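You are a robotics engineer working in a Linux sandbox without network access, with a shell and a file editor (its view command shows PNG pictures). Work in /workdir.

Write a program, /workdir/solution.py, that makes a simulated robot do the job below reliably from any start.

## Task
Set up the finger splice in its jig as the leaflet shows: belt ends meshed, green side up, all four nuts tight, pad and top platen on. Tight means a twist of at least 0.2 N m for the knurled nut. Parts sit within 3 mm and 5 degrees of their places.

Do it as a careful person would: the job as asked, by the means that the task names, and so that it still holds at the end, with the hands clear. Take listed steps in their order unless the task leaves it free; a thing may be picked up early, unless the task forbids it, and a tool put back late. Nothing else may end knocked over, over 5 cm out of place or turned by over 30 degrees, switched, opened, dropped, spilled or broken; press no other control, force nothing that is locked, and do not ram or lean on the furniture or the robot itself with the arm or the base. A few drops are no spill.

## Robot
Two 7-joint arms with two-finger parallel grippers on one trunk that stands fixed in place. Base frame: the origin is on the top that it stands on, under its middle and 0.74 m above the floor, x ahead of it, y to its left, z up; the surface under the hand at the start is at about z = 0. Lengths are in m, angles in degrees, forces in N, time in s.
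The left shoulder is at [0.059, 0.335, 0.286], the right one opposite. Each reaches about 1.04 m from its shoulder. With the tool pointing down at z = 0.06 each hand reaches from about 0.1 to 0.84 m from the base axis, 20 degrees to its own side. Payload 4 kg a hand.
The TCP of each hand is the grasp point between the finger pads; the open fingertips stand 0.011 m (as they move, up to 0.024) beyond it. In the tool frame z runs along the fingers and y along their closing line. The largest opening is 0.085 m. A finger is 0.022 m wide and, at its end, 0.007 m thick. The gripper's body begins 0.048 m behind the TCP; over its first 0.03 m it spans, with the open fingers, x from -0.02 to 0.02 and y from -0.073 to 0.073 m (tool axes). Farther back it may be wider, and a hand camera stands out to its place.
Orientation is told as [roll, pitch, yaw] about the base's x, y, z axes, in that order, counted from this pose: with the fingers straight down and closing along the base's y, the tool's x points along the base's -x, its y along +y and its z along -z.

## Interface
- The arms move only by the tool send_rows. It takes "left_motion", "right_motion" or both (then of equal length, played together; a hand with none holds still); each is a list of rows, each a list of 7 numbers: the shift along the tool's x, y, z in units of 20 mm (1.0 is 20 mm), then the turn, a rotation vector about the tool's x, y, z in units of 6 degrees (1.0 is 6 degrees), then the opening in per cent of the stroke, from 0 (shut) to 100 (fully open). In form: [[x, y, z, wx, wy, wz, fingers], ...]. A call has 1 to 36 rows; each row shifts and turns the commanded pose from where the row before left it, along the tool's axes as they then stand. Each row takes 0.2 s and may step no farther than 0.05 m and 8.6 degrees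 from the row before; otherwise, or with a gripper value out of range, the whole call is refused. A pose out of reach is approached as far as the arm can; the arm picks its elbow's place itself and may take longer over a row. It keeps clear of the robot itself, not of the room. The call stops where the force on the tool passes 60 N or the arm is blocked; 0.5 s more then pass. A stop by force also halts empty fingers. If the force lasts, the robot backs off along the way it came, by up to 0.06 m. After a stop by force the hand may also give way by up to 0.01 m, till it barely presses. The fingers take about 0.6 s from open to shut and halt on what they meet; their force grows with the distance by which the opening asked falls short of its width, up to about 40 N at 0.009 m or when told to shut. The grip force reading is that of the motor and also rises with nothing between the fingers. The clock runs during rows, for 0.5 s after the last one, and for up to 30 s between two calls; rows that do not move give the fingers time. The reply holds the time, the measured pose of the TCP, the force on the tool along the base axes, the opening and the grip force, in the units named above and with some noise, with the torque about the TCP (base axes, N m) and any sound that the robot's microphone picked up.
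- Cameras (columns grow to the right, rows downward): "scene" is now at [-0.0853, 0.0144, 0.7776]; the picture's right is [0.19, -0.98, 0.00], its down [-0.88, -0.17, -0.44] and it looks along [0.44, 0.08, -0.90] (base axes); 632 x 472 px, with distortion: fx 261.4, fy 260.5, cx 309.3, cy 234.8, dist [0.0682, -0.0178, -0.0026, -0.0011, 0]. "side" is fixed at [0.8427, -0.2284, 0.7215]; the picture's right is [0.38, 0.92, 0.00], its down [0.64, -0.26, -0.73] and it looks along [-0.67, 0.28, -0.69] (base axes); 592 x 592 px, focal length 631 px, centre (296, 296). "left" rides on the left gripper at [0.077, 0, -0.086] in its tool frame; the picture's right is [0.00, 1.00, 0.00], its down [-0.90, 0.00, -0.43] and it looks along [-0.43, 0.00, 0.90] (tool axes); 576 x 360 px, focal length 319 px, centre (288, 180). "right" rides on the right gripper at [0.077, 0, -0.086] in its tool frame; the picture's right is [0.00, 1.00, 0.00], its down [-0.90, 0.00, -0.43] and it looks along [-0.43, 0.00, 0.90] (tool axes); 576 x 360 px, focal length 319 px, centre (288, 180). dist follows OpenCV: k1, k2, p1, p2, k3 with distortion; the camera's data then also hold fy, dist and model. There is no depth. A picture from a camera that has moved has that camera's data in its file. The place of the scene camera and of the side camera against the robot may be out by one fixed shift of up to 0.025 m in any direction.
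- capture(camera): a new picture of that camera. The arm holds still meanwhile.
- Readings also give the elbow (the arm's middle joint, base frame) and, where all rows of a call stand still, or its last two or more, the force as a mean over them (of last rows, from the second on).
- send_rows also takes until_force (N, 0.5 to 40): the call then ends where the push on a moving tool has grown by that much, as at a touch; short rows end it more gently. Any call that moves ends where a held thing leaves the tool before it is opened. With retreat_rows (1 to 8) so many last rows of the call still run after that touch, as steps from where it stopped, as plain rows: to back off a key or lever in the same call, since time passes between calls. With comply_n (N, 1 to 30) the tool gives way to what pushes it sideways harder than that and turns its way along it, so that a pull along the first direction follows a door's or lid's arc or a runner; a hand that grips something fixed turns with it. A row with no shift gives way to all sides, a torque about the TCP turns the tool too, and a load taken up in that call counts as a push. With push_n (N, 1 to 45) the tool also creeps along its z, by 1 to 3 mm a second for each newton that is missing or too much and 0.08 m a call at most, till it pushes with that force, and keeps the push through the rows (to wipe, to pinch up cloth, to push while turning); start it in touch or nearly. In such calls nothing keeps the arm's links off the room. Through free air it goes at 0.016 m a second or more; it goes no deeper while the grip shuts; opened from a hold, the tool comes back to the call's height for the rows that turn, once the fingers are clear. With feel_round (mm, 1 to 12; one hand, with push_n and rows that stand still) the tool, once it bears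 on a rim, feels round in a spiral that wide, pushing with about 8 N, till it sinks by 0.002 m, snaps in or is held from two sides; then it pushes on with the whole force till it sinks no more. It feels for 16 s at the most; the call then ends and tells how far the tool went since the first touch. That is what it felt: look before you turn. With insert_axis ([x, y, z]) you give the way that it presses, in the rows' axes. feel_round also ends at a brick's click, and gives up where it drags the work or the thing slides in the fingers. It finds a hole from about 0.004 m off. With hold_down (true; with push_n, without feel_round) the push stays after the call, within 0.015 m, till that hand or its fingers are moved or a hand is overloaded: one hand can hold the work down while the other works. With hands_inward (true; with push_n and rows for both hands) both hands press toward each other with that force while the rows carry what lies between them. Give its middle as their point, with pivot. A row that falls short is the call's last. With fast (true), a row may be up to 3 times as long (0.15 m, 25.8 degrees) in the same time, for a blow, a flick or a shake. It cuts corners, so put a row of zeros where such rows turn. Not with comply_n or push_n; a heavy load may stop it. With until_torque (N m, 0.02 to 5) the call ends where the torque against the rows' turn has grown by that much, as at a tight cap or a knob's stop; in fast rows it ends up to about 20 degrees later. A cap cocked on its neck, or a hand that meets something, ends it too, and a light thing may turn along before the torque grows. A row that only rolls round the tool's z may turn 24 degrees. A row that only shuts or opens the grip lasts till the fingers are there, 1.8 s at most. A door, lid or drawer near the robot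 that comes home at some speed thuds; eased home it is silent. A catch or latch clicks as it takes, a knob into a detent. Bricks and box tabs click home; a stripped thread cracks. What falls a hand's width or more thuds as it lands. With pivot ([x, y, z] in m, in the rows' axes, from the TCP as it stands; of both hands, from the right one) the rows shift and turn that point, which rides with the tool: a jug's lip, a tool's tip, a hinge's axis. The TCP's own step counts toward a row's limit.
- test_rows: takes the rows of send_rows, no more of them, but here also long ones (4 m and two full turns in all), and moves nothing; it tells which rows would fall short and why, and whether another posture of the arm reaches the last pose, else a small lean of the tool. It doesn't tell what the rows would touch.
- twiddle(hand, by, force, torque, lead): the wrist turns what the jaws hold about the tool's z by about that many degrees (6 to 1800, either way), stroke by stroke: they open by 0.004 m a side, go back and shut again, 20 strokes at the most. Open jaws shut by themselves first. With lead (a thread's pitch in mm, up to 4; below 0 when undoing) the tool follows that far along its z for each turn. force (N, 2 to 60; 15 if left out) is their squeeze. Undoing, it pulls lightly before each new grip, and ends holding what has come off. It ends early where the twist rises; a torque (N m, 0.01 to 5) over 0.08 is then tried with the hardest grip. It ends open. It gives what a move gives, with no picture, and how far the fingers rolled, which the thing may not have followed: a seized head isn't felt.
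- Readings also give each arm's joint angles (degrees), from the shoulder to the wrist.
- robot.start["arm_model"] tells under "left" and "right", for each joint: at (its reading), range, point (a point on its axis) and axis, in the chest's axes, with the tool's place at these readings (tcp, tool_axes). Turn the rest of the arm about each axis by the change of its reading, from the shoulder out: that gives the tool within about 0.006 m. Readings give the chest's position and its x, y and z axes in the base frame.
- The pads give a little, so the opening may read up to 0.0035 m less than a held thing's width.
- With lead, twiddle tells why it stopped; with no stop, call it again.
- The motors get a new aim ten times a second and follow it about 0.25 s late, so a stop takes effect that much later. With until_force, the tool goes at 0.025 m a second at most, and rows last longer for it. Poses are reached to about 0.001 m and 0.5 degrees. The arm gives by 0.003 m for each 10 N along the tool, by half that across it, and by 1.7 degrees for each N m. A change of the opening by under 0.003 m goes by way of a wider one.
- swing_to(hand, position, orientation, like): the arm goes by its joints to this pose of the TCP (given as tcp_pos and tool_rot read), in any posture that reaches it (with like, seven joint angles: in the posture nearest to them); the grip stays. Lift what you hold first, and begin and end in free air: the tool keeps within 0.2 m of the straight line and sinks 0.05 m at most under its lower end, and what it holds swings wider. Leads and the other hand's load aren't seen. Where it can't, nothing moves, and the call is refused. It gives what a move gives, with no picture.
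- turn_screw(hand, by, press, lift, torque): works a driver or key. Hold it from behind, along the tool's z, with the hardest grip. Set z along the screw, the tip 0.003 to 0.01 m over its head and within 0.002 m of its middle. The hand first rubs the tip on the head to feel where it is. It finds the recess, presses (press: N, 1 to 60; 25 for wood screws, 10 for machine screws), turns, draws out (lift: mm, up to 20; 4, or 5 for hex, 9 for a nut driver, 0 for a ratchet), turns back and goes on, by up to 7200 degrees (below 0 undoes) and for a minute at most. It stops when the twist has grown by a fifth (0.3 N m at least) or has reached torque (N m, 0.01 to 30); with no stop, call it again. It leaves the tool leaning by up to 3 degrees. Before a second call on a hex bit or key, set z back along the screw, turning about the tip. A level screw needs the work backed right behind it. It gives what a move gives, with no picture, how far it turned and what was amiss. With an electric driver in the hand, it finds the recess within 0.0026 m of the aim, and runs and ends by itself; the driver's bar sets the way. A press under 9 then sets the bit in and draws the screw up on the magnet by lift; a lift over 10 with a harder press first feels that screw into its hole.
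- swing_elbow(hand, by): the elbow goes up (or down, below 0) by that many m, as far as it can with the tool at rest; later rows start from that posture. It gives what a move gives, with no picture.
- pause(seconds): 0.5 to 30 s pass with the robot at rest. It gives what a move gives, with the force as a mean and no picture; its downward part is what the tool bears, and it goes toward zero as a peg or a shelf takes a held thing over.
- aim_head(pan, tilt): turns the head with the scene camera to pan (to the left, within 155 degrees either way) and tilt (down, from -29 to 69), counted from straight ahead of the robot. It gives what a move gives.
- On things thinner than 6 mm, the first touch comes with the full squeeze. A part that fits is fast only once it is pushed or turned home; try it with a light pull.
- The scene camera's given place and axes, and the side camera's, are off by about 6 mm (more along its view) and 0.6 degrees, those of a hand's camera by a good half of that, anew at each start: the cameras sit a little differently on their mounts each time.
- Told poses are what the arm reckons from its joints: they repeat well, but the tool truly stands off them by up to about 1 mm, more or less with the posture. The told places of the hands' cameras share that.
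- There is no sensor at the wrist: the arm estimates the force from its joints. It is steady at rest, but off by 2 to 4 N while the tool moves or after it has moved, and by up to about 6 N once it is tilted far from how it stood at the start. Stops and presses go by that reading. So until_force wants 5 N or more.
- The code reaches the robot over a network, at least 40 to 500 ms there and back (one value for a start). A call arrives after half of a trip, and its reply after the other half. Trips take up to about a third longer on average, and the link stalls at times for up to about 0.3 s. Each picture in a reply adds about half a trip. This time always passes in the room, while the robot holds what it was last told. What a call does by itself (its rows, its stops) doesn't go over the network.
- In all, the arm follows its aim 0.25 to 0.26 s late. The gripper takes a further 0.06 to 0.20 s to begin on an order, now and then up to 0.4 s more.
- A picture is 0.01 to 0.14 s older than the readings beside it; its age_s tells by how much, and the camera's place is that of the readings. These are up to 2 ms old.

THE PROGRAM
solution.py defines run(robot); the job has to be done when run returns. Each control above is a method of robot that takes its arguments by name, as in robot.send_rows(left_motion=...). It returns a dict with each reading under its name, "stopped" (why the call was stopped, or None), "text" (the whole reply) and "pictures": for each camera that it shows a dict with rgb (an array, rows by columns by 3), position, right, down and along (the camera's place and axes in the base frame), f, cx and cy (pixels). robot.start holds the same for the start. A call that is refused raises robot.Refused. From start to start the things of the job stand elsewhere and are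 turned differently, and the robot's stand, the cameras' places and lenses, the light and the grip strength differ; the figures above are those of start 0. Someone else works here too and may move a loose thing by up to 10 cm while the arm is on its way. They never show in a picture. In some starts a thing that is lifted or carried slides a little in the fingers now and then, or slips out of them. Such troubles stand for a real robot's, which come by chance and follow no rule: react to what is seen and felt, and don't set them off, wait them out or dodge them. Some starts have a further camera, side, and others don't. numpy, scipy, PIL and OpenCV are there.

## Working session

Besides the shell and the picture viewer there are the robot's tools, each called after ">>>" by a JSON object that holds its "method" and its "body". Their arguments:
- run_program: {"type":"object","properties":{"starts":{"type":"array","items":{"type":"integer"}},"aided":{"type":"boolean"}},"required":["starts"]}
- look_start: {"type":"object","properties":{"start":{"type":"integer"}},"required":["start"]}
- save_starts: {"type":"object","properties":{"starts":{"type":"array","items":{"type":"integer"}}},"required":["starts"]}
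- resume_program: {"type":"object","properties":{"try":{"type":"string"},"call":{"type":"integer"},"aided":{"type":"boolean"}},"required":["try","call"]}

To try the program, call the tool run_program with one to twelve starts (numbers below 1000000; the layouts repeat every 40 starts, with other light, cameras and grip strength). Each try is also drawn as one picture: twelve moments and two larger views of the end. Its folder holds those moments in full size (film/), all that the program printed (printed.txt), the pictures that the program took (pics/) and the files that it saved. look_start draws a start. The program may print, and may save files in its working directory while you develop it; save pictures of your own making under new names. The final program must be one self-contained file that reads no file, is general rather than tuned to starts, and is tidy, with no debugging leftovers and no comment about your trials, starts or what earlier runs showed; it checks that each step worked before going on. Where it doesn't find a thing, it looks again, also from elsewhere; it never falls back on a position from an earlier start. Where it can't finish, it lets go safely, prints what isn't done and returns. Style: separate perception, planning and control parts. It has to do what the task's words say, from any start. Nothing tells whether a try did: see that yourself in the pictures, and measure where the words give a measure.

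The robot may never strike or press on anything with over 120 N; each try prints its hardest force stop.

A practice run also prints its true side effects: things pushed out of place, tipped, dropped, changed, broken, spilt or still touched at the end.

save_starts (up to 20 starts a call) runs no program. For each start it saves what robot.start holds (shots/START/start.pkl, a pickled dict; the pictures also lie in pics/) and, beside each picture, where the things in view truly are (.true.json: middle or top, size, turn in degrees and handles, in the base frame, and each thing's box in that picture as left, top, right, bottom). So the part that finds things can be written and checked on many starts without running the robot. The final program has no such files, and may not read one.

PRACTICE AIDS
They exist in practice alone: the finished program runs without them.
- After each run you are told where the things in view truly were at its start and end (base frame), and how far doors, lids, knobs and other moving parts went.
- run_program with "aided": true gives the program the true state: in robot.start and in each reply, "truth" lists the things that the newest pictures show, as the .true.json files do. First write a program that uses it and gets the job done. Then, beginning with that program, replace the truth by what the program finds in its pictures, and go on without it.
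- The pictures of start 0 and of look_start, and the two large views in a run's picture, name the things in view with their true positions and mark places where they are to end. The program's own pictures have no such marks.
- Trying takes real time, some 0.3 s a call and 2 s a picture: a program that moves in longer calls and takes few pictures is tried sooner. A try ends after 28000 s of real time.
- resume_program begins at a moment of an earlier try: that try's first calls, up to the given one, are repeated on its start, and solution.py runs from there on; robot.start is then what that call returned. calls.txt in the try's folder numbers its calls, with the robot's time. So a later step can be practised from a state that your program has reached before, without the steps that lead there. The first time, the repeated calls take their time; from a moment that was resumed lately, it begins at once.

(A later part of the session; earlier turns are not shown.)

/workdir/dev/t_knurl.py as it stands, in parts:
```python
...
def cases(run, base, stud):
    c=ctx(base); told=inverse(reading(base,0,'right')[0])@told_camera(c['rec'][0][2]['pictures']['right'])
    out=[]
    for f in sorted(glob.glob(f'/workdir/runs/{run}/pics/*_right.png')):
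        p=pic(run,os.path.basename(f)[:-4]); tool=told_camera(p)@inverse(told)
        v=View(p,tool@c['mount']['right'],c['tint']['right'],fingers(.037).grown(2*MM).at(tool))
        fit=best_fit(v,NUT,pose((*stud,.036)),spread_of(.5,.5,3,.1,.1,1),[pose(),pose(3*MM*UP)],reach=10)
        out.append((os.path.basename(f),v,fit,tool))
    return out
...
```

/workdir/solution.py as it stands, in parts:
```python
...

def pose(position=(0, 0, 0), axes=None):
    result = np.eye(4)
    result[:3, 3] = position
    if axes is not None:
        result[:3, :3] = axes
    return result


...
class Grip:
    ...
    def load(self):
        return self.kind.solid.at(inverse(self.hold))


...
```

>>> {"method": "run_program", "body": {"starts": [2033,1037]}}

```text
start 2033: the program ran to its end; ended at 1084 s after 512 calls; force stops 0; side effects: none; picture: runs/044_start2033/film.png
truly, at the start (base frame, m): lower platen middle [0.487, 0.204, 0.005], turned -5.0 degrees; fingered belt end middle [0.87, 0.082, 0.017], turned 180.0 degrees; fingered belt end middle [0.87, 0.008, 0.017], turned 180.0 degrees; clamp bar middle [0.635, -0.11, 0.005], turned -15.0 degrees; clamp bar middle [0.148, -0.076, 0.005], turned 88.0 degrees; silicone pad middle [0.27, -0.04, 0.015], turned 180.0 degrees; top platen middle [0.294, 0.083, 0.019], turned 55.0 degrees; knurled nut middle [0.753, -0.113, 0.008], turned -20.0 degrees; knurled nut middle [0.621, 0.192, 0.008], turned 18.0 degrees; knurled nut middle [0.38, 0.19, 0.008], turned -59.0 degrees; knurled nut middle [0.277, 0.222, 0.008], turned -125.0 degrees; leaflet middle [0.506, -0.29, 0.133], turned -178.0 degrees
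truly, at the end (base frame, m): lower platen middle [0.58, 0.029, 0.015], turned 0.0 degrees; fingered belt end middle [0.641, 0.03, 0.022], turned 180.0 degrees; fingered belt end middle [0.52, 0.03, 0.022], turned 0.0 degrees; clamp bar middle [0.502, 0.03, 0.03], turned 1.0 degrees; clamp bar middle [0.658, 0.029, 0.03], turned 0.0 degrees; silicone pad middle [0.58, 0.03, 0.027], turned -180.0 degrees; top platen middle [0.58, 0.03, 0.049], turned 0.0 degrees; knurled nut middle [0.502, -0.005, 0.043], turned 153.0 degrees; knurled nut middle [0.658, -0.005, 0.043], turned 96.0 degrees; knurled nut middle [0.658, 0.065, 0.043], turned 83.0 degrees; knurled nut middle [0.502, 0.065, 0.043], turned -1.0 degrees
The splice is set up.

start 1037: the program ran to its end; ended at 1105 s after 495 calls; force stops 0; side effects: none; picture: runs/044_start1037/film.png
truly, at the start (base frame, m): lower platen middle [0.362, 0.056, 0.005], turned 85.0 degrees; fingered belt end middle [0.87, 0.082, 0.017], turned 180.0 degrees; fingered belt end middle [0.87, 0.008, 0.017], turned 180.0 degrees; clamp bar middle [0.541, 0.183, 0.005], turned 38.0 degrees; clamp bar middle [0.369, 0.181, 0.005], turned -167.0 degrees; silicone pad middle [0.27, -0.04, 0.015], turned 180.0 degrees; top platen middle [0.549, -0.107, 0.019], turned 103.0 degrees; knurled nut middle [1.012, 0.115, 0.008], turned -113.0 degrees; knurled nut middle [0.657, -0.097, 0.008], turned 116.0 degrees; knurled nut middle [0.333, -0.086, 0.008], turned 115.0 degrees; knurled nut middle [0.12, -0.017, 0.008], turned 56.0 degrees; leaflet middle [0.598, -0.303, 0.133], turned -179.0 degrees
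truly, at the end (base frame, m): lower platen middle [0.58, 0.03, 0.015], turned 0.0 degrees; fingered belt end middle [0.641, 0.029, 0.022], turned -180.0 degrees; fingered belt end middle [0.52, 0.03, 0.022], turned 0.0 degrees; clamp bar middle [0.503, 0.029, 0.03], turned 0.0 degrees; clamp bar middle [0.658, 0.029, 0.03], turned -179.0 degrees; silicone pad middle [0.58, 0.03, 0.027], turned 180.0 degrees; top platen middle [0.58, 0.03, 0.049], turned 180.0 degrees; knurled nut middle [0.502, -0.005, 0.043], turned -142.0 degrees; knurled nut middle [0.502, 0.065, 0.043], turned -66.0 degrees; knurled nut middle [0.658, 0.065, 0.043], turned -58.0 degrees; knurled nut middle [0.658, -0.005, 0.043], turned 110.0 degrees
The splice is set up.
```

>>> {"method": "run_program", "body": {"starts": [2043,2044,2045,2046,2047,2048,2049,2050,2051,2052,2053,2054]}}

```text
start 2043: the program ran to its end; ended at 1172 s after 522 calls; force stops 0; side effects: none; picture: runs/045_start2043/film.png
truly, at the start (base frame, m): lower platen middle [0.047, 0.111, 0.005], turned 47.0 degrees; fingered belt end middle [0.168, 0.37, 0.017], turned -90.0 degrees; fingered belt end middle [0.242, 0.37, 0.017], turned -90.0 degrees; clamp bar middle [0.38, 0.241, 0.005], turned -38.0 degrees; clamp bar middle [0.337, -0.033, 0.005], turned -19.0 degrees; silicone pad middle [0.29, -0.23, 0.015], turned -90.0 degrees; top platen middle [0.085, -0.09, 0.019], turned 2.0 degrees; knurled nut middle [0.358, 0.408, 0.008], turned 126.0 degrees; knurled nut middle [0.297, 0.471, 0.008], turned -143.0 degrees; knurled nut middle [0.2, -0.15, 0.008], turned 26.0 degrees; knurled nut middle [0.253, -0.308, 0.008], turned -90.0 degrees; leaflet middle [0.522, -0.042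, 0.133], turned -84.0 degrees; green belting coil middle [0.535, 0.6, 0.02], turned -60.0 degrees
truly, at the end (base frame, m): lower platen middle [0.22, 0.08, 0.015], turned 90.0 degrees; fingered belt end middle [0.22, 0.019, 0.022], turned 90.0 degrees; fingered belt end middle [0.22, 0.141, 0.022], turned -90.0 degrees; clamp bar middle [0.221, 0.158, 0.03], turned -90.0 degrees; clamp bar middle [0.221, 0.002, 0.03], turned 90.0 degrees; silicone pad middle [0.22, 0.08, 0.027], turned -90.0 degrees; top platen middle [0.22, 0.08, 0.049], turned 90.0 degrees; knurled nut middle [0.185, 0.158, 0.043], turned -84.0 degrees; knurled nut middle [0.255, 0.158, 0.043], turned -139.0 degrees; knurled nut middle [0.185, 0.002, 0.043], turned 120.0 degrees; knurled nut middle [0.255, 0.002, 0.043], turned 8.0 degrees; green belting coil middle [0.535, 0.6, 0.02], turned -60.0 degrees
The splice is set up.

start 2044: the program ran to its end; ended at 1115 s after 471 calls; force stops 0; side effects: none; picture: runs/045_start2044/film.png
truly, at the start (base frame, m): lower platen middle [0.434, -0.026, 0.005], turned 105.0 degrees; fingered belt end middle [0.268, 0.37, 0.017], turned -90.0 degrees; fingered belt end middle [0.342, 0.37, 0.017], turned -90.0 degrees; clamp bar middle [0.151, 0.178, 0.005], turned -145.0 degrees; clamp bar middle [0.212, -0.139, 0.005], turned 129.0 degrees; silicone pad middle [0.39, -0.23, 0.015], turned -90.0 degrees; top platen middle [0.173, 0.004, 0.019], turned -45.0 degrees; knurled nut middle [0.416, 0.269, 0.008], turned 122.0 degrees; knurled nut middle [0.429, 0.473, 0.008], turned 69.0 degrees; knurled nut middle [0.335, -0.134, 0.008], turned 32.0 degrees; knurled nut middle [0.091, -0.178, 0.008], turned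 39.0 degrees; leaflet middle [0.613, 0.014, 0.133], turned -85.0 degrees; green belting coil middle [0.635, 0.6, 0.02], turned -60.0 degrees
truly, at the end (base frame, m): lower platen middle [0.32, 0.08, 0.015], turned 90.0 degrees; fingered belt end middle [0.32, 0.02, 0.022], turned 90.0 degrees; fingered belt end middle [0.32, 0.141, 0.022], turned -90.0 degrees; clamp bar middle [0.321, 0.003, 0.03], turned -90.0 degrees; clamp bar middle [0.319, 0.157, 0.03], turned -90.0 degrees; silicone pad middle [0.32, 0.08, 0.027], turned -90.0 degrees; top platen middle [0.32, 0.08, 0.049], turned -91.0 degrees; knurled nut middle [0.355, 0.158, 0.043], turned -115.0 degrees; knurled nut middle [0.285, 0.002, 0.043], turned 108.0 degrees; knurled nut middle [0.285, 0.158, 0.043], turned -163.0 degrees; knurled nut middle [0.355, 0.002, 0.043], turned 149.0 degrees
The splice is set up.

start 2045: the program ran to its end; ended at 1429 s after 625 calls; force stops 0; side effects: none; picture: runs/045_start2045/film.png
truly, at the start (base frame, m): lower platen middle [0.533, -0.278, 0.005], turned -164.0 degrees; fingered belt end middle [0.218, 0.27, 0.017], turned -90.0 degrees; fingered belt end middle [0.292, 0.27, 0.017], turned -90.0 degrees; clamp bar middle [0.396, 0.368, 0.005], turned -48.0 degrees; clamp bar middle [0.405, -0.07, 0.005], turned -57.0 degrees; silicone pad middle [0.34, -0.33, 0.015], turned -90.0 degrees; top platen middle [0.206, -0.443, 0.019], turned 112.0 degrees; knurled nut middle [0.023, 0.15, 0.008], turned -7.0 degrees; knurled nut middle [0.218, 0.418, 0.008], turned 31.0 degrees; knurled nut middle [0.24, -0.362, 0.008], turned -113.0 degrees; knurled nut middle [0.221, -0.272, 0.008], turned -40.0 degrees; leaflet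 middle [0.577, 0.033, 0.133], turned -87.0 degrees
truly, at the end (base frame, m): lower platen middle [0.27, -0.02, 0.015], turned -90.0 degrees; fingered belt end middle [0.27, 0.041, 0.022], turned -90.0 degrees; fingered belt end middle [0.27, -0.081, 0.022], turned 90.0 degrees; clamp bar middle [0.269, -0.098, 0.03], turned -91.0 degrees; clamp bar middle [0.269, 0.057, 0.03], turned -90.0 degrees; silicone pad middle [0.27, -0.02, 0.027], turned -90.0 degrees; top platen middle [0.27, -0.02, 0.049], turned 90.0 degrees; knurled nut middle [0.305, 0.058, 0.043], turned 89.0 degrees; knurled nut middle [0.305, -0.098, 0.043], turned -156.0 degrees; knurled nut middle [0.235, -0.098, 0.043], turned 23.0 degrees; knurled nut middle [0.235, 0.058, 0.043], turned 80.0 degrees
The splice is set up.

start 2046: the program ran to its end; ended at 1196 s after 498 calls; force stops 0; side effects: none; picture: runs/045_start2046/film.png
truly, at the start (base frame, m): lower platen middle [0.182, -0.346, 0.005], turned -70.0 degrees; fingered belt end middle [0.268, 0.27, 0.017], turned -90.0 degrees; fingered belt end middle [0.342, 0.27, 0.017], turned -90.0 degrees; clamp bar middle [0.164, 0.283, 0.005], turned -52.0 degrees; clamp bar middle [0.155, -0.216, 0.005], turned 35.0 degrees; silicone pad middle [0.39, -0.33, 0.015], turned -90.0 degrees; top platen middle [0.289, -0.248, 0.019], turned 87.0 degrees; knurled nut middle [0.444, 0.265, 0.008], turned 141.0 degrees; knurled nut middle [0.202, 0.108, 0.008], turned -161.0 degrees; knurled nut middle [0.396, -0.231, 0.008], turned -133.0 degrees; knurled nut middle [0.152, -0.009, 0.008], turned -84.0 degrees; leaflet middle [0.579, -0.014, 0.133], turned -103.0 degrees
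truly, at the end (base frame, m): lower platen middle [0.32, -0.02, 0.015], turned 90.0 degrees; fingered belt end middle [0.32, 0.041, 0.022], turned -90.0 degrees; fingered belt end middle [0.32, -0.08, 0.022], turned 90.0 degrees; clamp bar middle [0.321, -0.098, 0.03], turned -90.0 degrees; clamp bar middle [0.321, 0.057, 0.03], turned 90.0 degrees; silicone pad middle [0.32, -0.02, 0.027], turned -90.0 degrees; top platen middle [0.32, -0.02, 0.049], turned 90.0 degrees; knurled nut middle [0.355, -0.098, 0.043], turned -179.0 degrees; knurled nut middle [0.355, 0.058, 0.043], turned -68.0 degrees; knurled nut middle [0.285, 0.058, 0.043], turned -15.0 degrees; knurled nut middle [0.285, -0.098, 0.043], turned 8.0 degrees
The splice is set up.

start 2047: the program ran to its end; ended at 1423 s after 580 calls; force stops 0; side effects: none; picture: runs/045_start2047/film.png
truly, at the start (base frame, m): lower platen middle [0.237, -0.339, 0.005], turned 52.0 degrees; fingered belt end middle [0.268, 0.32, 0.017], turned -90.0 degrees; fingered belt end middle [0.342, 0.32, 0.017], turned -90.0 degrees; clamp bar middle [0.453, 0.21, 0.005], turned 80.0 degrees; clamp bar middle [0.376, -0.367, 0.005], turned 53.0 degrees; silicone pad middle [0.39, -0.283, 0.015], turned -90.0 degrees; top platen middle [0.28, -0.17, 0.019], turned -88.0 degrees; knurled nut middle [0.338, 0.447, 0.008], turned -153.0 degrees; knurled nut middle [0.455, 0.07, 0.008], turned 83.0 degrees; knurled nut middle [0.423, 0.02, 0.008], turned -154.0 degrees; knurled nut middle [0.208, 0.03, 0.008], turned -128.0 degrees; leaflet middle [0.606, -0.046, 0.133], turned -92.0 degrees
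truly, at the end (base frame, m): lower platen middle [0.32, 0.03, 0.015], turned 90.0 degrees; fingered belt end middle [0.32, -0.03, 0.022], turned 90.0 degrees; fingered belt end middle [0.32, 0.091, 0.022], turned -90.0 degrees; clamp bar middle [0.32, 0.108, 0.03], turned 90.0 degrees; clamp bar middle [0.321, -0.048, 0.03], turned 90.0 degrees; silicone pad middle [0.32, 0.03, 0.027], turned -90.0 degrees; top platen middle [0.32, 0.03, 0.049], turned -91.0 degrees; knurled nut middle [0.355, -0.048, 0.043], turned 131.0 degrees; knurled nut middle [0.285, 0.108, 0.043], turned -141.0 degrees; knurled nut middle [0.285, -0.048, 0.043], turned 12.0 degrees; knurled nut middle [0.355, 0.108, 0.043], turned -19.0 degrees
Trying again: the nut is not between the fingers.
Trying again: the nut slipped out of the left hand.
Trying again: the nut slipped out of the left hand.
Trying again: the pad slipped out of the right hand.
The splice is set up.

start 2048: the program ran to its end; ended at 1152 s after 476 calls; force stops 0; side effects: none; picture: runs/045_start2048/film.png
truly, at the start (base frame, m): lower platen middle [0.36, -0.339, 0.005], turned 25.0 degrees; fingered belt end middle [0.268, 0.42, 0.017], turned -90.0 degrees; fingered belt end middle [0.342, 0.42, 0.017], turned -90.0 degrees; clamp bar middle [0.162, 0.567, 0.005], turned 35.0 degrees; clamp bar middle [0.221, -0.139, 0.005], turned 124.0 degrees; silicone pad middle [0.389, -0.181, 0.015], turned -87.0 degrees; top platen middle [0.425, 0.006, 0.019], turned 37.0 degrees; knurled nut middle [0.443, 0.495, 0.008], turned -107.0 degrees; knurled nut middle [0.457, 0.227, 0.008], turned -146.0 degrees; knurled nut middle [0.405, -0.112, 0.008], turned 175.0 degrees; knurled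 nut middle [0.112, -0.215, 0.008], turned 36.0 degrees; leaflet middle [0.591, 0.007, 0.133], turned -90.0 degrees
truly, at the end (base frame, m): lower platen middle [0.321, 0.13, 0.015], turned 90.0 degrees; fingered belt end middle [0.32, 0.07, 0.022], turned 90.0 degrees; fingered belt end middle [0.32, 0.191, 0.022], turned -90.0 degrees; clamp bar middle [0.321, 0.052, 0.03], turned -90.0 degrees; clamp bar middle [0.321, 0.207, 0.03], turned -90.0 degrees; silicone pad middle [0.321, 0.13, 0.027], turned -90.0 degrees; top platen middle [0.32, 0.13, 0.049], turned -90.0 degrees; knurled nut middle [0.355, 0.208, 0.043], turned -34.0 degrees; knurled nut middle [0.285, 0.052, 0.043], turned -125.0 degrees; knurled nut middle [0.285, 0.208, 0.043], turned -38.0 degrees; knurled nut middle [0.355, 0.052, 0.043], turned 100.0 degrees
The splice is set up.

start 2049: the program ran to its end; ended at 1569 s after 728 calls; force stops 0; side effects: none; picture: runs/045_start2049/film.png
truly, at the start (base frame, m): lower platen middle [0.115, -0.668, 0.005], turned 10.0 degrees; fingered belt end middle [0.268, 0.02, 0.017], turned -90.0 degrees; fingered belt end middle [0.342, 0.02, 0.017], turned -90.0 degrees; clamp bar middle [0.356, 0.22, 0.005], turned -162.0 degrees; clamp bar middle [0.433, -0.348, 0.005], turned 34.0 degrees; silicone pad middle [0.39, -0.58, 0.015], turned -90.0 degrees; top platen middle [0.412, -0.47, 0.019], turned -98.0 degrees; knurled nut middle [0.436, 0.038, 0.008], turned -83.0 degrees; knurled nut middle [0.121, -0.057, 0.008], turned 123.0 degrees; knurled nut middle [0.368, -0.687, 0.008], turned 3.0 degrees; knurled nut middle [0.169, -0.382, 0.008], turned -62.0 degrees; leaflet middle [0.605, -0.37, 0.133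], turned -89.0 degrees
truly, at the end (base frame, m): lower platen middle [0.32, -0.27, 0.015], turned 90.0 degrees; fingered belt end middle [0.32, -0.209, 0.022], turned -90.0 degrees; fingered belt end middle [0.32, -0.329, 0.022], turned 90.0 degrees; clamp bar middle [0.32, -0.348, 0.03], turned 90.0 degrees; clamp bar middle [0.321, -0.192, 0.03], turned 90.0 degrees; silicone pad middle [0.32, -0.27, 0.027], turned -90.0 degrees; top platen middle [0.321, -0.27, 0.049], turned -90.0 degrees; knurled nut middle [0.285, -0.192, 0.043], turned 65.0 degrees; knurled nut middle [0.355, -0.192, 0.043], turned -103.0 degrees; knurled nut middle [0.285, -0.348, 0.043], turned 150.0 degrees; knurled nut middle [0.355, -0.348, 0.043], turned 20.0 degrees
The splice is set up.

start 2050: the program ran to its end; ended at 1104 s after 432 calls; force stops 0; side effects: none; picture: runs/045_start2050/film.png
truly, at the start (base frame, m): lower platen middle [0.428, -0.037, 0.005], turned 158.0 degrees; fingered belt end middle [0.268, 0.42, 0.017], turned -90.0 degrees; fingered belt end middle [0.342, 0.42, 0.017], turned -90.0 degrees; clamp bar middle [0.455, 0.39, 0.005], turned 82.0 degrees; clamp bar middle [0.26, -0.387, 0.005], turned 25.0 degrees; silicone pad middle [0.39, -0.18, 0.015], turned -90.0 degrees; top platen middle [0.195, 0.04, 0.019], turned 156.0 degrees; knurled nut middle [0.36, 0.619, 0.008], turned 136.0 degrees; knurled nut middle [0.496, 0.45, 0.008], turned -36.0 degrees; knurled nut middle [0.289, -0.177, 0.008], turned 45.0 degrees; knurled nut middle [0.42, -0.272, 0.008], turned -142.0 degrees; leaflet middle [0.612, 0.111, 0.133], turned -83.0 degrees
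truly, at the end (base frame, m): lower platen middle [0.32, 0.13, 0.015], turned -90.0 degrees; fingered belt end middle [0.32, 0.071, 0.022], turned 90.0 degrees; fingered belt end middle [0.32, 0.191, 0.022], turned -90.0 degrees; clamp bar middle [0.32, 0.208, 0.03], turned 90.0 degrees; clamp bar middle [0.319, 0.052, 0.03], turned 90.0 degrees; silicone pad middle [0.32, 0.13, 0.027], turned -90.0 degrees; top platen middle [0.32, 0.13, 0.049], turned -90.0 degrees; knurled nut middle [0.355, 0.208, 0.043], turned -144.0 degrees; knurled nut middle [0.285, 0.208, 0.043], turned 60.0 degrees; knurled nut middle [0.285, 0.052, 0.043], turned 35.0 degrees; knurled nut middle [0.355, 0.052, 0.043], turned -126.0 degrees
The splice is set up.

start 2051: the program ran to its end; ended at 1311 s after 565 calls; force stops 0; side effects: none; picture: runs/045_start2051/film.png
truly, at the start (base frame, m): lower platen middle [0.496, -0.585, 0.005], turned -133.0 degrees; fingered belt end middle [0.268, 0.17, 0.017], turned -90.0 degrees; fingered belt end middle [0.342, 0.17, 0.017], turned -90.0 degrees; clamp bar middle [0.441, 0.236, 0.005], turned 129.0 degrees; clamp bar middle [0.314, -0.531, 0.005], turned -123.0 degrees; silicone pad middle [0.39, -0.43, 0.015], turned -90.0 degrees; top platen middle [0.135, -0.126, 0.019], turned -91.0 degrees; knurled nut middle [0.441, 0.093, 0.008], turned 2.0 degrees; knurled nut middle [0.207, 0.073, 0.008], turned 140.0 degrees; knurled nut middle [0.218, -0.5, 0.008], turned -142.0 degrees; knurled nut middle [0.197, -0.326, 0.008], turned -32.0 degrees; leaflet middle [0.617, -0.222, 0.133], turned -79.0 degrees
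truly, at the end (base frame, m): lower platen middle [0.32, -0.12, 0.015], turned -90.0 degrees; fingered belt end middle [0.32, -0.059, 0.022], turned -90.0 degrees; fingered belt end middle [0.32, -0.18, 0.022], turned 90.0 degrees; clamp bar middle [0.319, -0.198, 0.03], turned 89.0 degrees; clamp bar middle [0.321, -0.042, 0.03], turned -90.0 degrees; silicone pad middle [0.32, -0.12, 0.027], turned -90.0 degrees; top platen middle [0.32, -0.12, 0.049], turned -90.0 degrees; knurled nut middle [0.285, -0.042, 0.043], turned 157.0 degrees; knurled nut middle [0.355, -0.042, 0.043], turned -138.0 degrees; knurled nut middle [0.355, -0.198, 0.043], turned -152.0 degrees; knurled nut middle [0.285, -0.198, 0.043], turned -1.0 degrees
The splice is set up.

start 2052: the program ran to its end; ended at 1205 s after 494 calls; force stops 0; side effects: none; picture: runs/045_start2052/film.png
truly, at the start (base frame, m): lower platen middle [0.428, -0.181, 0.005], turned -168.0 degrees; fingered belt end middle [0.268, 0.32, 0.017], turned -90.0 degrees; fingered belt end middle [0.342, 0.32, 0.017], turned -90.0 degrees; clamp bar middle [0.229, 0.429, 0.005], turned 88.0 degrees; clamp bar middle [0.354, -0.402, 0.005], turned -71.0 degrees; silicone pad middle [0.39, -0.28, 0.015], turned -90.0 degrees; top platen middle [0.442, -0.003, 0.019], turned 125.0 degrees; knurled nut middle [0.46, 0.281, 0.008], turned -83.0 degrees; knurled nut middle [0.399, 0.444, 0.008], turned -158.0 degrees; knurled nut middle [0.381, -0.462, 0.008], turned -53.0 degrees; knurled nut middle [0.288, -0.246, 0.008], turned 80.0 degrees; leaflet middle [0.639, 0.059, 0.133], turned -89.0 degrees
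truly, at the end (base frame, m): lower platen middle [0.32, 0.03, 0.015], turned -90.0 degrees; fingered belt end middle [0.32, -0.03, 0.022], turned 90.0 degrees; fingered belt end middle [0.32, 0.091, 0.022], turned -90.0 degrees; clamp bar middle [0.321, -0.048, 0.03], turned -91.0 degrees; clamp bar middle [0.32, 0.108, 0.03], turned -90.0 degrees; silicone pad middle [0.32, 0.03, 0.027], turned -90.0 degrees; top platen middle [0.32, 0.03, 0.049], turned 91.0 degrees; knurled nut middle [0.285, 0.108, 0.043], turned 6.0 degrees; knurled nut middle [0.355, 0.108, 0.043], turned -111.0 degrees; knurled nut middle [0.355, -0.048, 0.043], turned 167.0 degrees; knurled nut middle [0.285, -0.048, 0.043], turned -173.0 degrees
Trying again: the clamp bar slipped out of the right hand.
Trying again: the nut slipped out of the left hand.
Trying again: the pad slipped out of the left hand.
The splice is set up.

start 2053: the program ran to its end; ended at 1552 s after 721 calls; force stops 0; side effects: none; picture: runs/045_start2053/film.png
truly, at the start (base frame, m): lower platen middle [0.197, 0.029, 0.005], turned 2.0 degrees; fingered belt end middle [0.268, 0.27, 0.017], turned -90.0 degrees; fingered belt end middle [0.342, 0.27, 0.017], turned -90.0 degrees; clamp bar middle [0.432, 0.012, 0.005], turned -70.0 degrees; clamp bar middle [0.53, -0.361, 0.005], turned -66.0 degrees; silicone pad middle [0.39, -0.33, 0.015], turned -90.0 degrees; top platen middle [0.143, -0.231, 0.019], turned -11.0 degrees; knurled nut middle [0.501, 0.295, 0.008], turned -38.0 degrees; knurled nut middle [0.23, 0.12, 0.008], turned -34.0 degrees; knurled nut middle [0.157, -0.048, 0.008], turned 1.0 degrees; knurled nut middle [0.385, -0.226, 0.008], turned 133.0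 degrees; leaflet middle [0.613, 0.024, 0.133], turned -93.0 degrees
truly, at the end (base frame, m): lower platen middle [0.32, -0.02, 0.015], turned -90.0 degrees; fingered belt end middle [0.32, -0.079, 0.022], turned 90.0 degrees; fingered belt end middle [0.32, 0.041, 0.022], turned -90.0 degrees; clamp bar middle [0.32, 0.058, 0.03], turned -90.0 degrees; clamp bar middle [0.32, -0.098, 0.03], turned -90.0 degrees; silicone pad middle [0.32, -0.02, 0.027], turned -90.0 degrees; top platen middle [0.32, -0.02, 0.049], turned -90.0 degrees; knurled nut middle [0.355, -0.098, 0.043], turned -53.0 degrees; knurled nut middle [0.355, 0.058, 0.043], turned 89.0 degrees; knurled nut middle [0.285, 0.058, 0.043], turned 147.0 degrees; knurled nut middle [0.285, -0.098, 0.043], turned -79.0 degrees
Trying again: the belt end slipped out of the right hand.
The splice is set up.

start 2054: the program ran to its end; ended at 1463 s after 546 calls; force stops 0; side effects: none; picture: runs/045_start2054/film.png
truly, at the start (base frame, m): lower platen middle [0.204, -0.174, 0.005], turned 22.0 degrees; fingered belt end middle [0.218, 0.47, 0.017], turned -90.0 degrees; fingered belt end middle [0.292, 0.47, 0.017], turned -90.0 degrees; clamp bar middle [0.252, 0.607, 0.005], turned 94.0 degrees; clamp bar middle [0.264, -0.012, 0.005], turned 70.0 degrees; silicone pad middle [0.34, -0.13, 0.015], turned -90.0 degrees; top platen middle [0.422, -0.042, 0.019], turned -81.0 degrees; knurled nut middle [0.12, 0.6, 0.008], turned -34.0 degrees; knurled nut middle [0.436, 0.232, 0.008], turned -96.0 degrees; knurled nut middle [0.347, -0.206, 0.008], turned -78.0 degrees; knurled nut middle [0.04, -0.208, 0.008], turned -33.0 degrees; leaflet middle [0.578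, 0.229, 0.133], turned -93.0 degrees
truly, at the end (base frame, m): lower platen middle [0.271, 0.18, 0.015], turned 90.0 degrees; fingered belt end middle [0.27, 0.121, 0.022], turned 90.0 degrees; fingered belt end middle [0.27, 0.241, 0.022], turned -90.0 degrees; clamp bar middle [0.27, 0.102, 0.03], turned 89.0 degrees; clamp bar middle [0.27, 0.258, 0.03], turned 90.0 degrees; silicone pad middle [0.27, 0.18, 0.027], turned -90.0 degrees; top platen middle [0.271, 0.18, 0.049], turned 90.0 degrees; knurled nut middle [0.235, 0.102, 0.043], turned -132.0 degrees; knurled nut middle [0.305, 0.258, 0.043], turned -72.0 degrees; knurled nut middle [0.235, 0.258, 0.043], turned 147.0 degrees; knurled nut middle [0.305, 0.102, 0.043], turned -178.0 degrees
The splice is set up.
```

```bash
cd /workdir/runs; cmp /workdir/solution.py 045_start2054/solution.py && echo "solution.py is the file that was run"; grep -c -i -E "pickle|open\(|truth|debug" /workdir/solution.py; python3 - <<'P'
import glob,cv2,numpy as np,json
J={2043:(.22,.08),2044:(.32,.08),2045:(.27,-.02),2046:(.32,-.02),2047:(.32,.03),2048:(.32,.13),2049:(.32,-.27),2050:(.32,.13),2051:(.32,-.12),2052:(.32,.03),2053:(.32,-.02),2054:(.27,.18)}
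tiles=[]
for s,jig in J.items():
    d=f'045_start{s}'
    fs=sorted(glob.glob(d+'/pics/*_left.png')+glob.glob(d+'/pics/*_right.png'),key=lambda p:int(p.split('/')[-1].split('_')[0]))
    best=None
    for k,f in enumerate(fs):
        j=json.load(open(f[:-4]+'.json'))
        p=np.array([*jig,0.024])-j['position']; z=p@j['along']
        if z<0.03: continue
        u=j['cx']+j['f']*(p@j['right'])/z; v=j['cy']+j['f']*(p@j['down'])/z
        r=int(j['f']*0.04/z); full=cv2.imread(f); H,W=full.shape[:2]
        if not (r<u<W-r and r<v<H-r): continue
        im=full[int(v)-r:int(v)+r,int(u)-r:int(u)+r]
        c=im[r//2:-r//2,r//2:-r//2].astype(int); g=((c[...,1]>c[...,2]+25)&(c[...,1]>c[...,0]+10)).mean()
        if g>0.8 and (best is None or r*(1+k/len(fs))>best[0]): best=(r*(1+k/len(fs)),im)
    a=cv2.resize(cv2.imread(fs[-1]),(368,230),interpolation=cv2.INTER_AREA)
    b=cv2.resize(best[1],(230,230),interpolation=cv2.INTER_AREA) if best else np.zeros((230,230,3),np.uint8)
    cv2.putText(a,str(s),(5,22),0,0.7,(255,0,255),2); tiles.append(np.hstack([a,b]))
cv2.imwrite('/tmp/end.png',np.vstack([np.hstack(tiles[i:i+3]) for i in range(0,12,3)]))
P
```

```text
solution.py is the file that was run
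0
```

View /tmp/end.png

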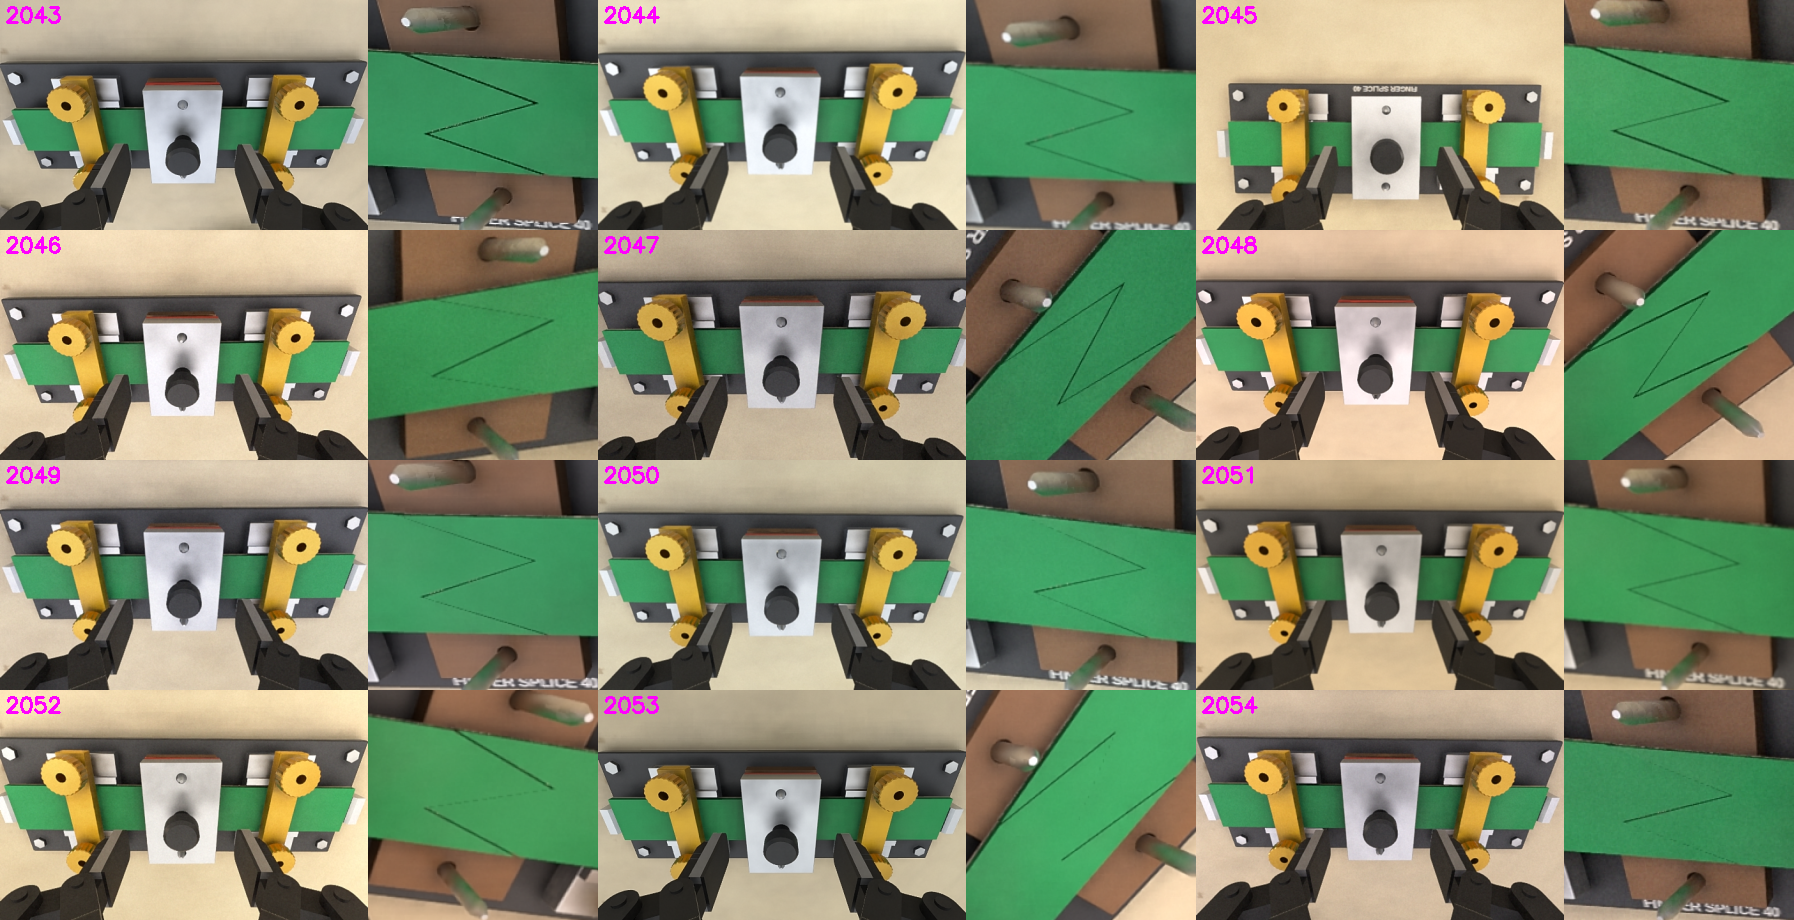

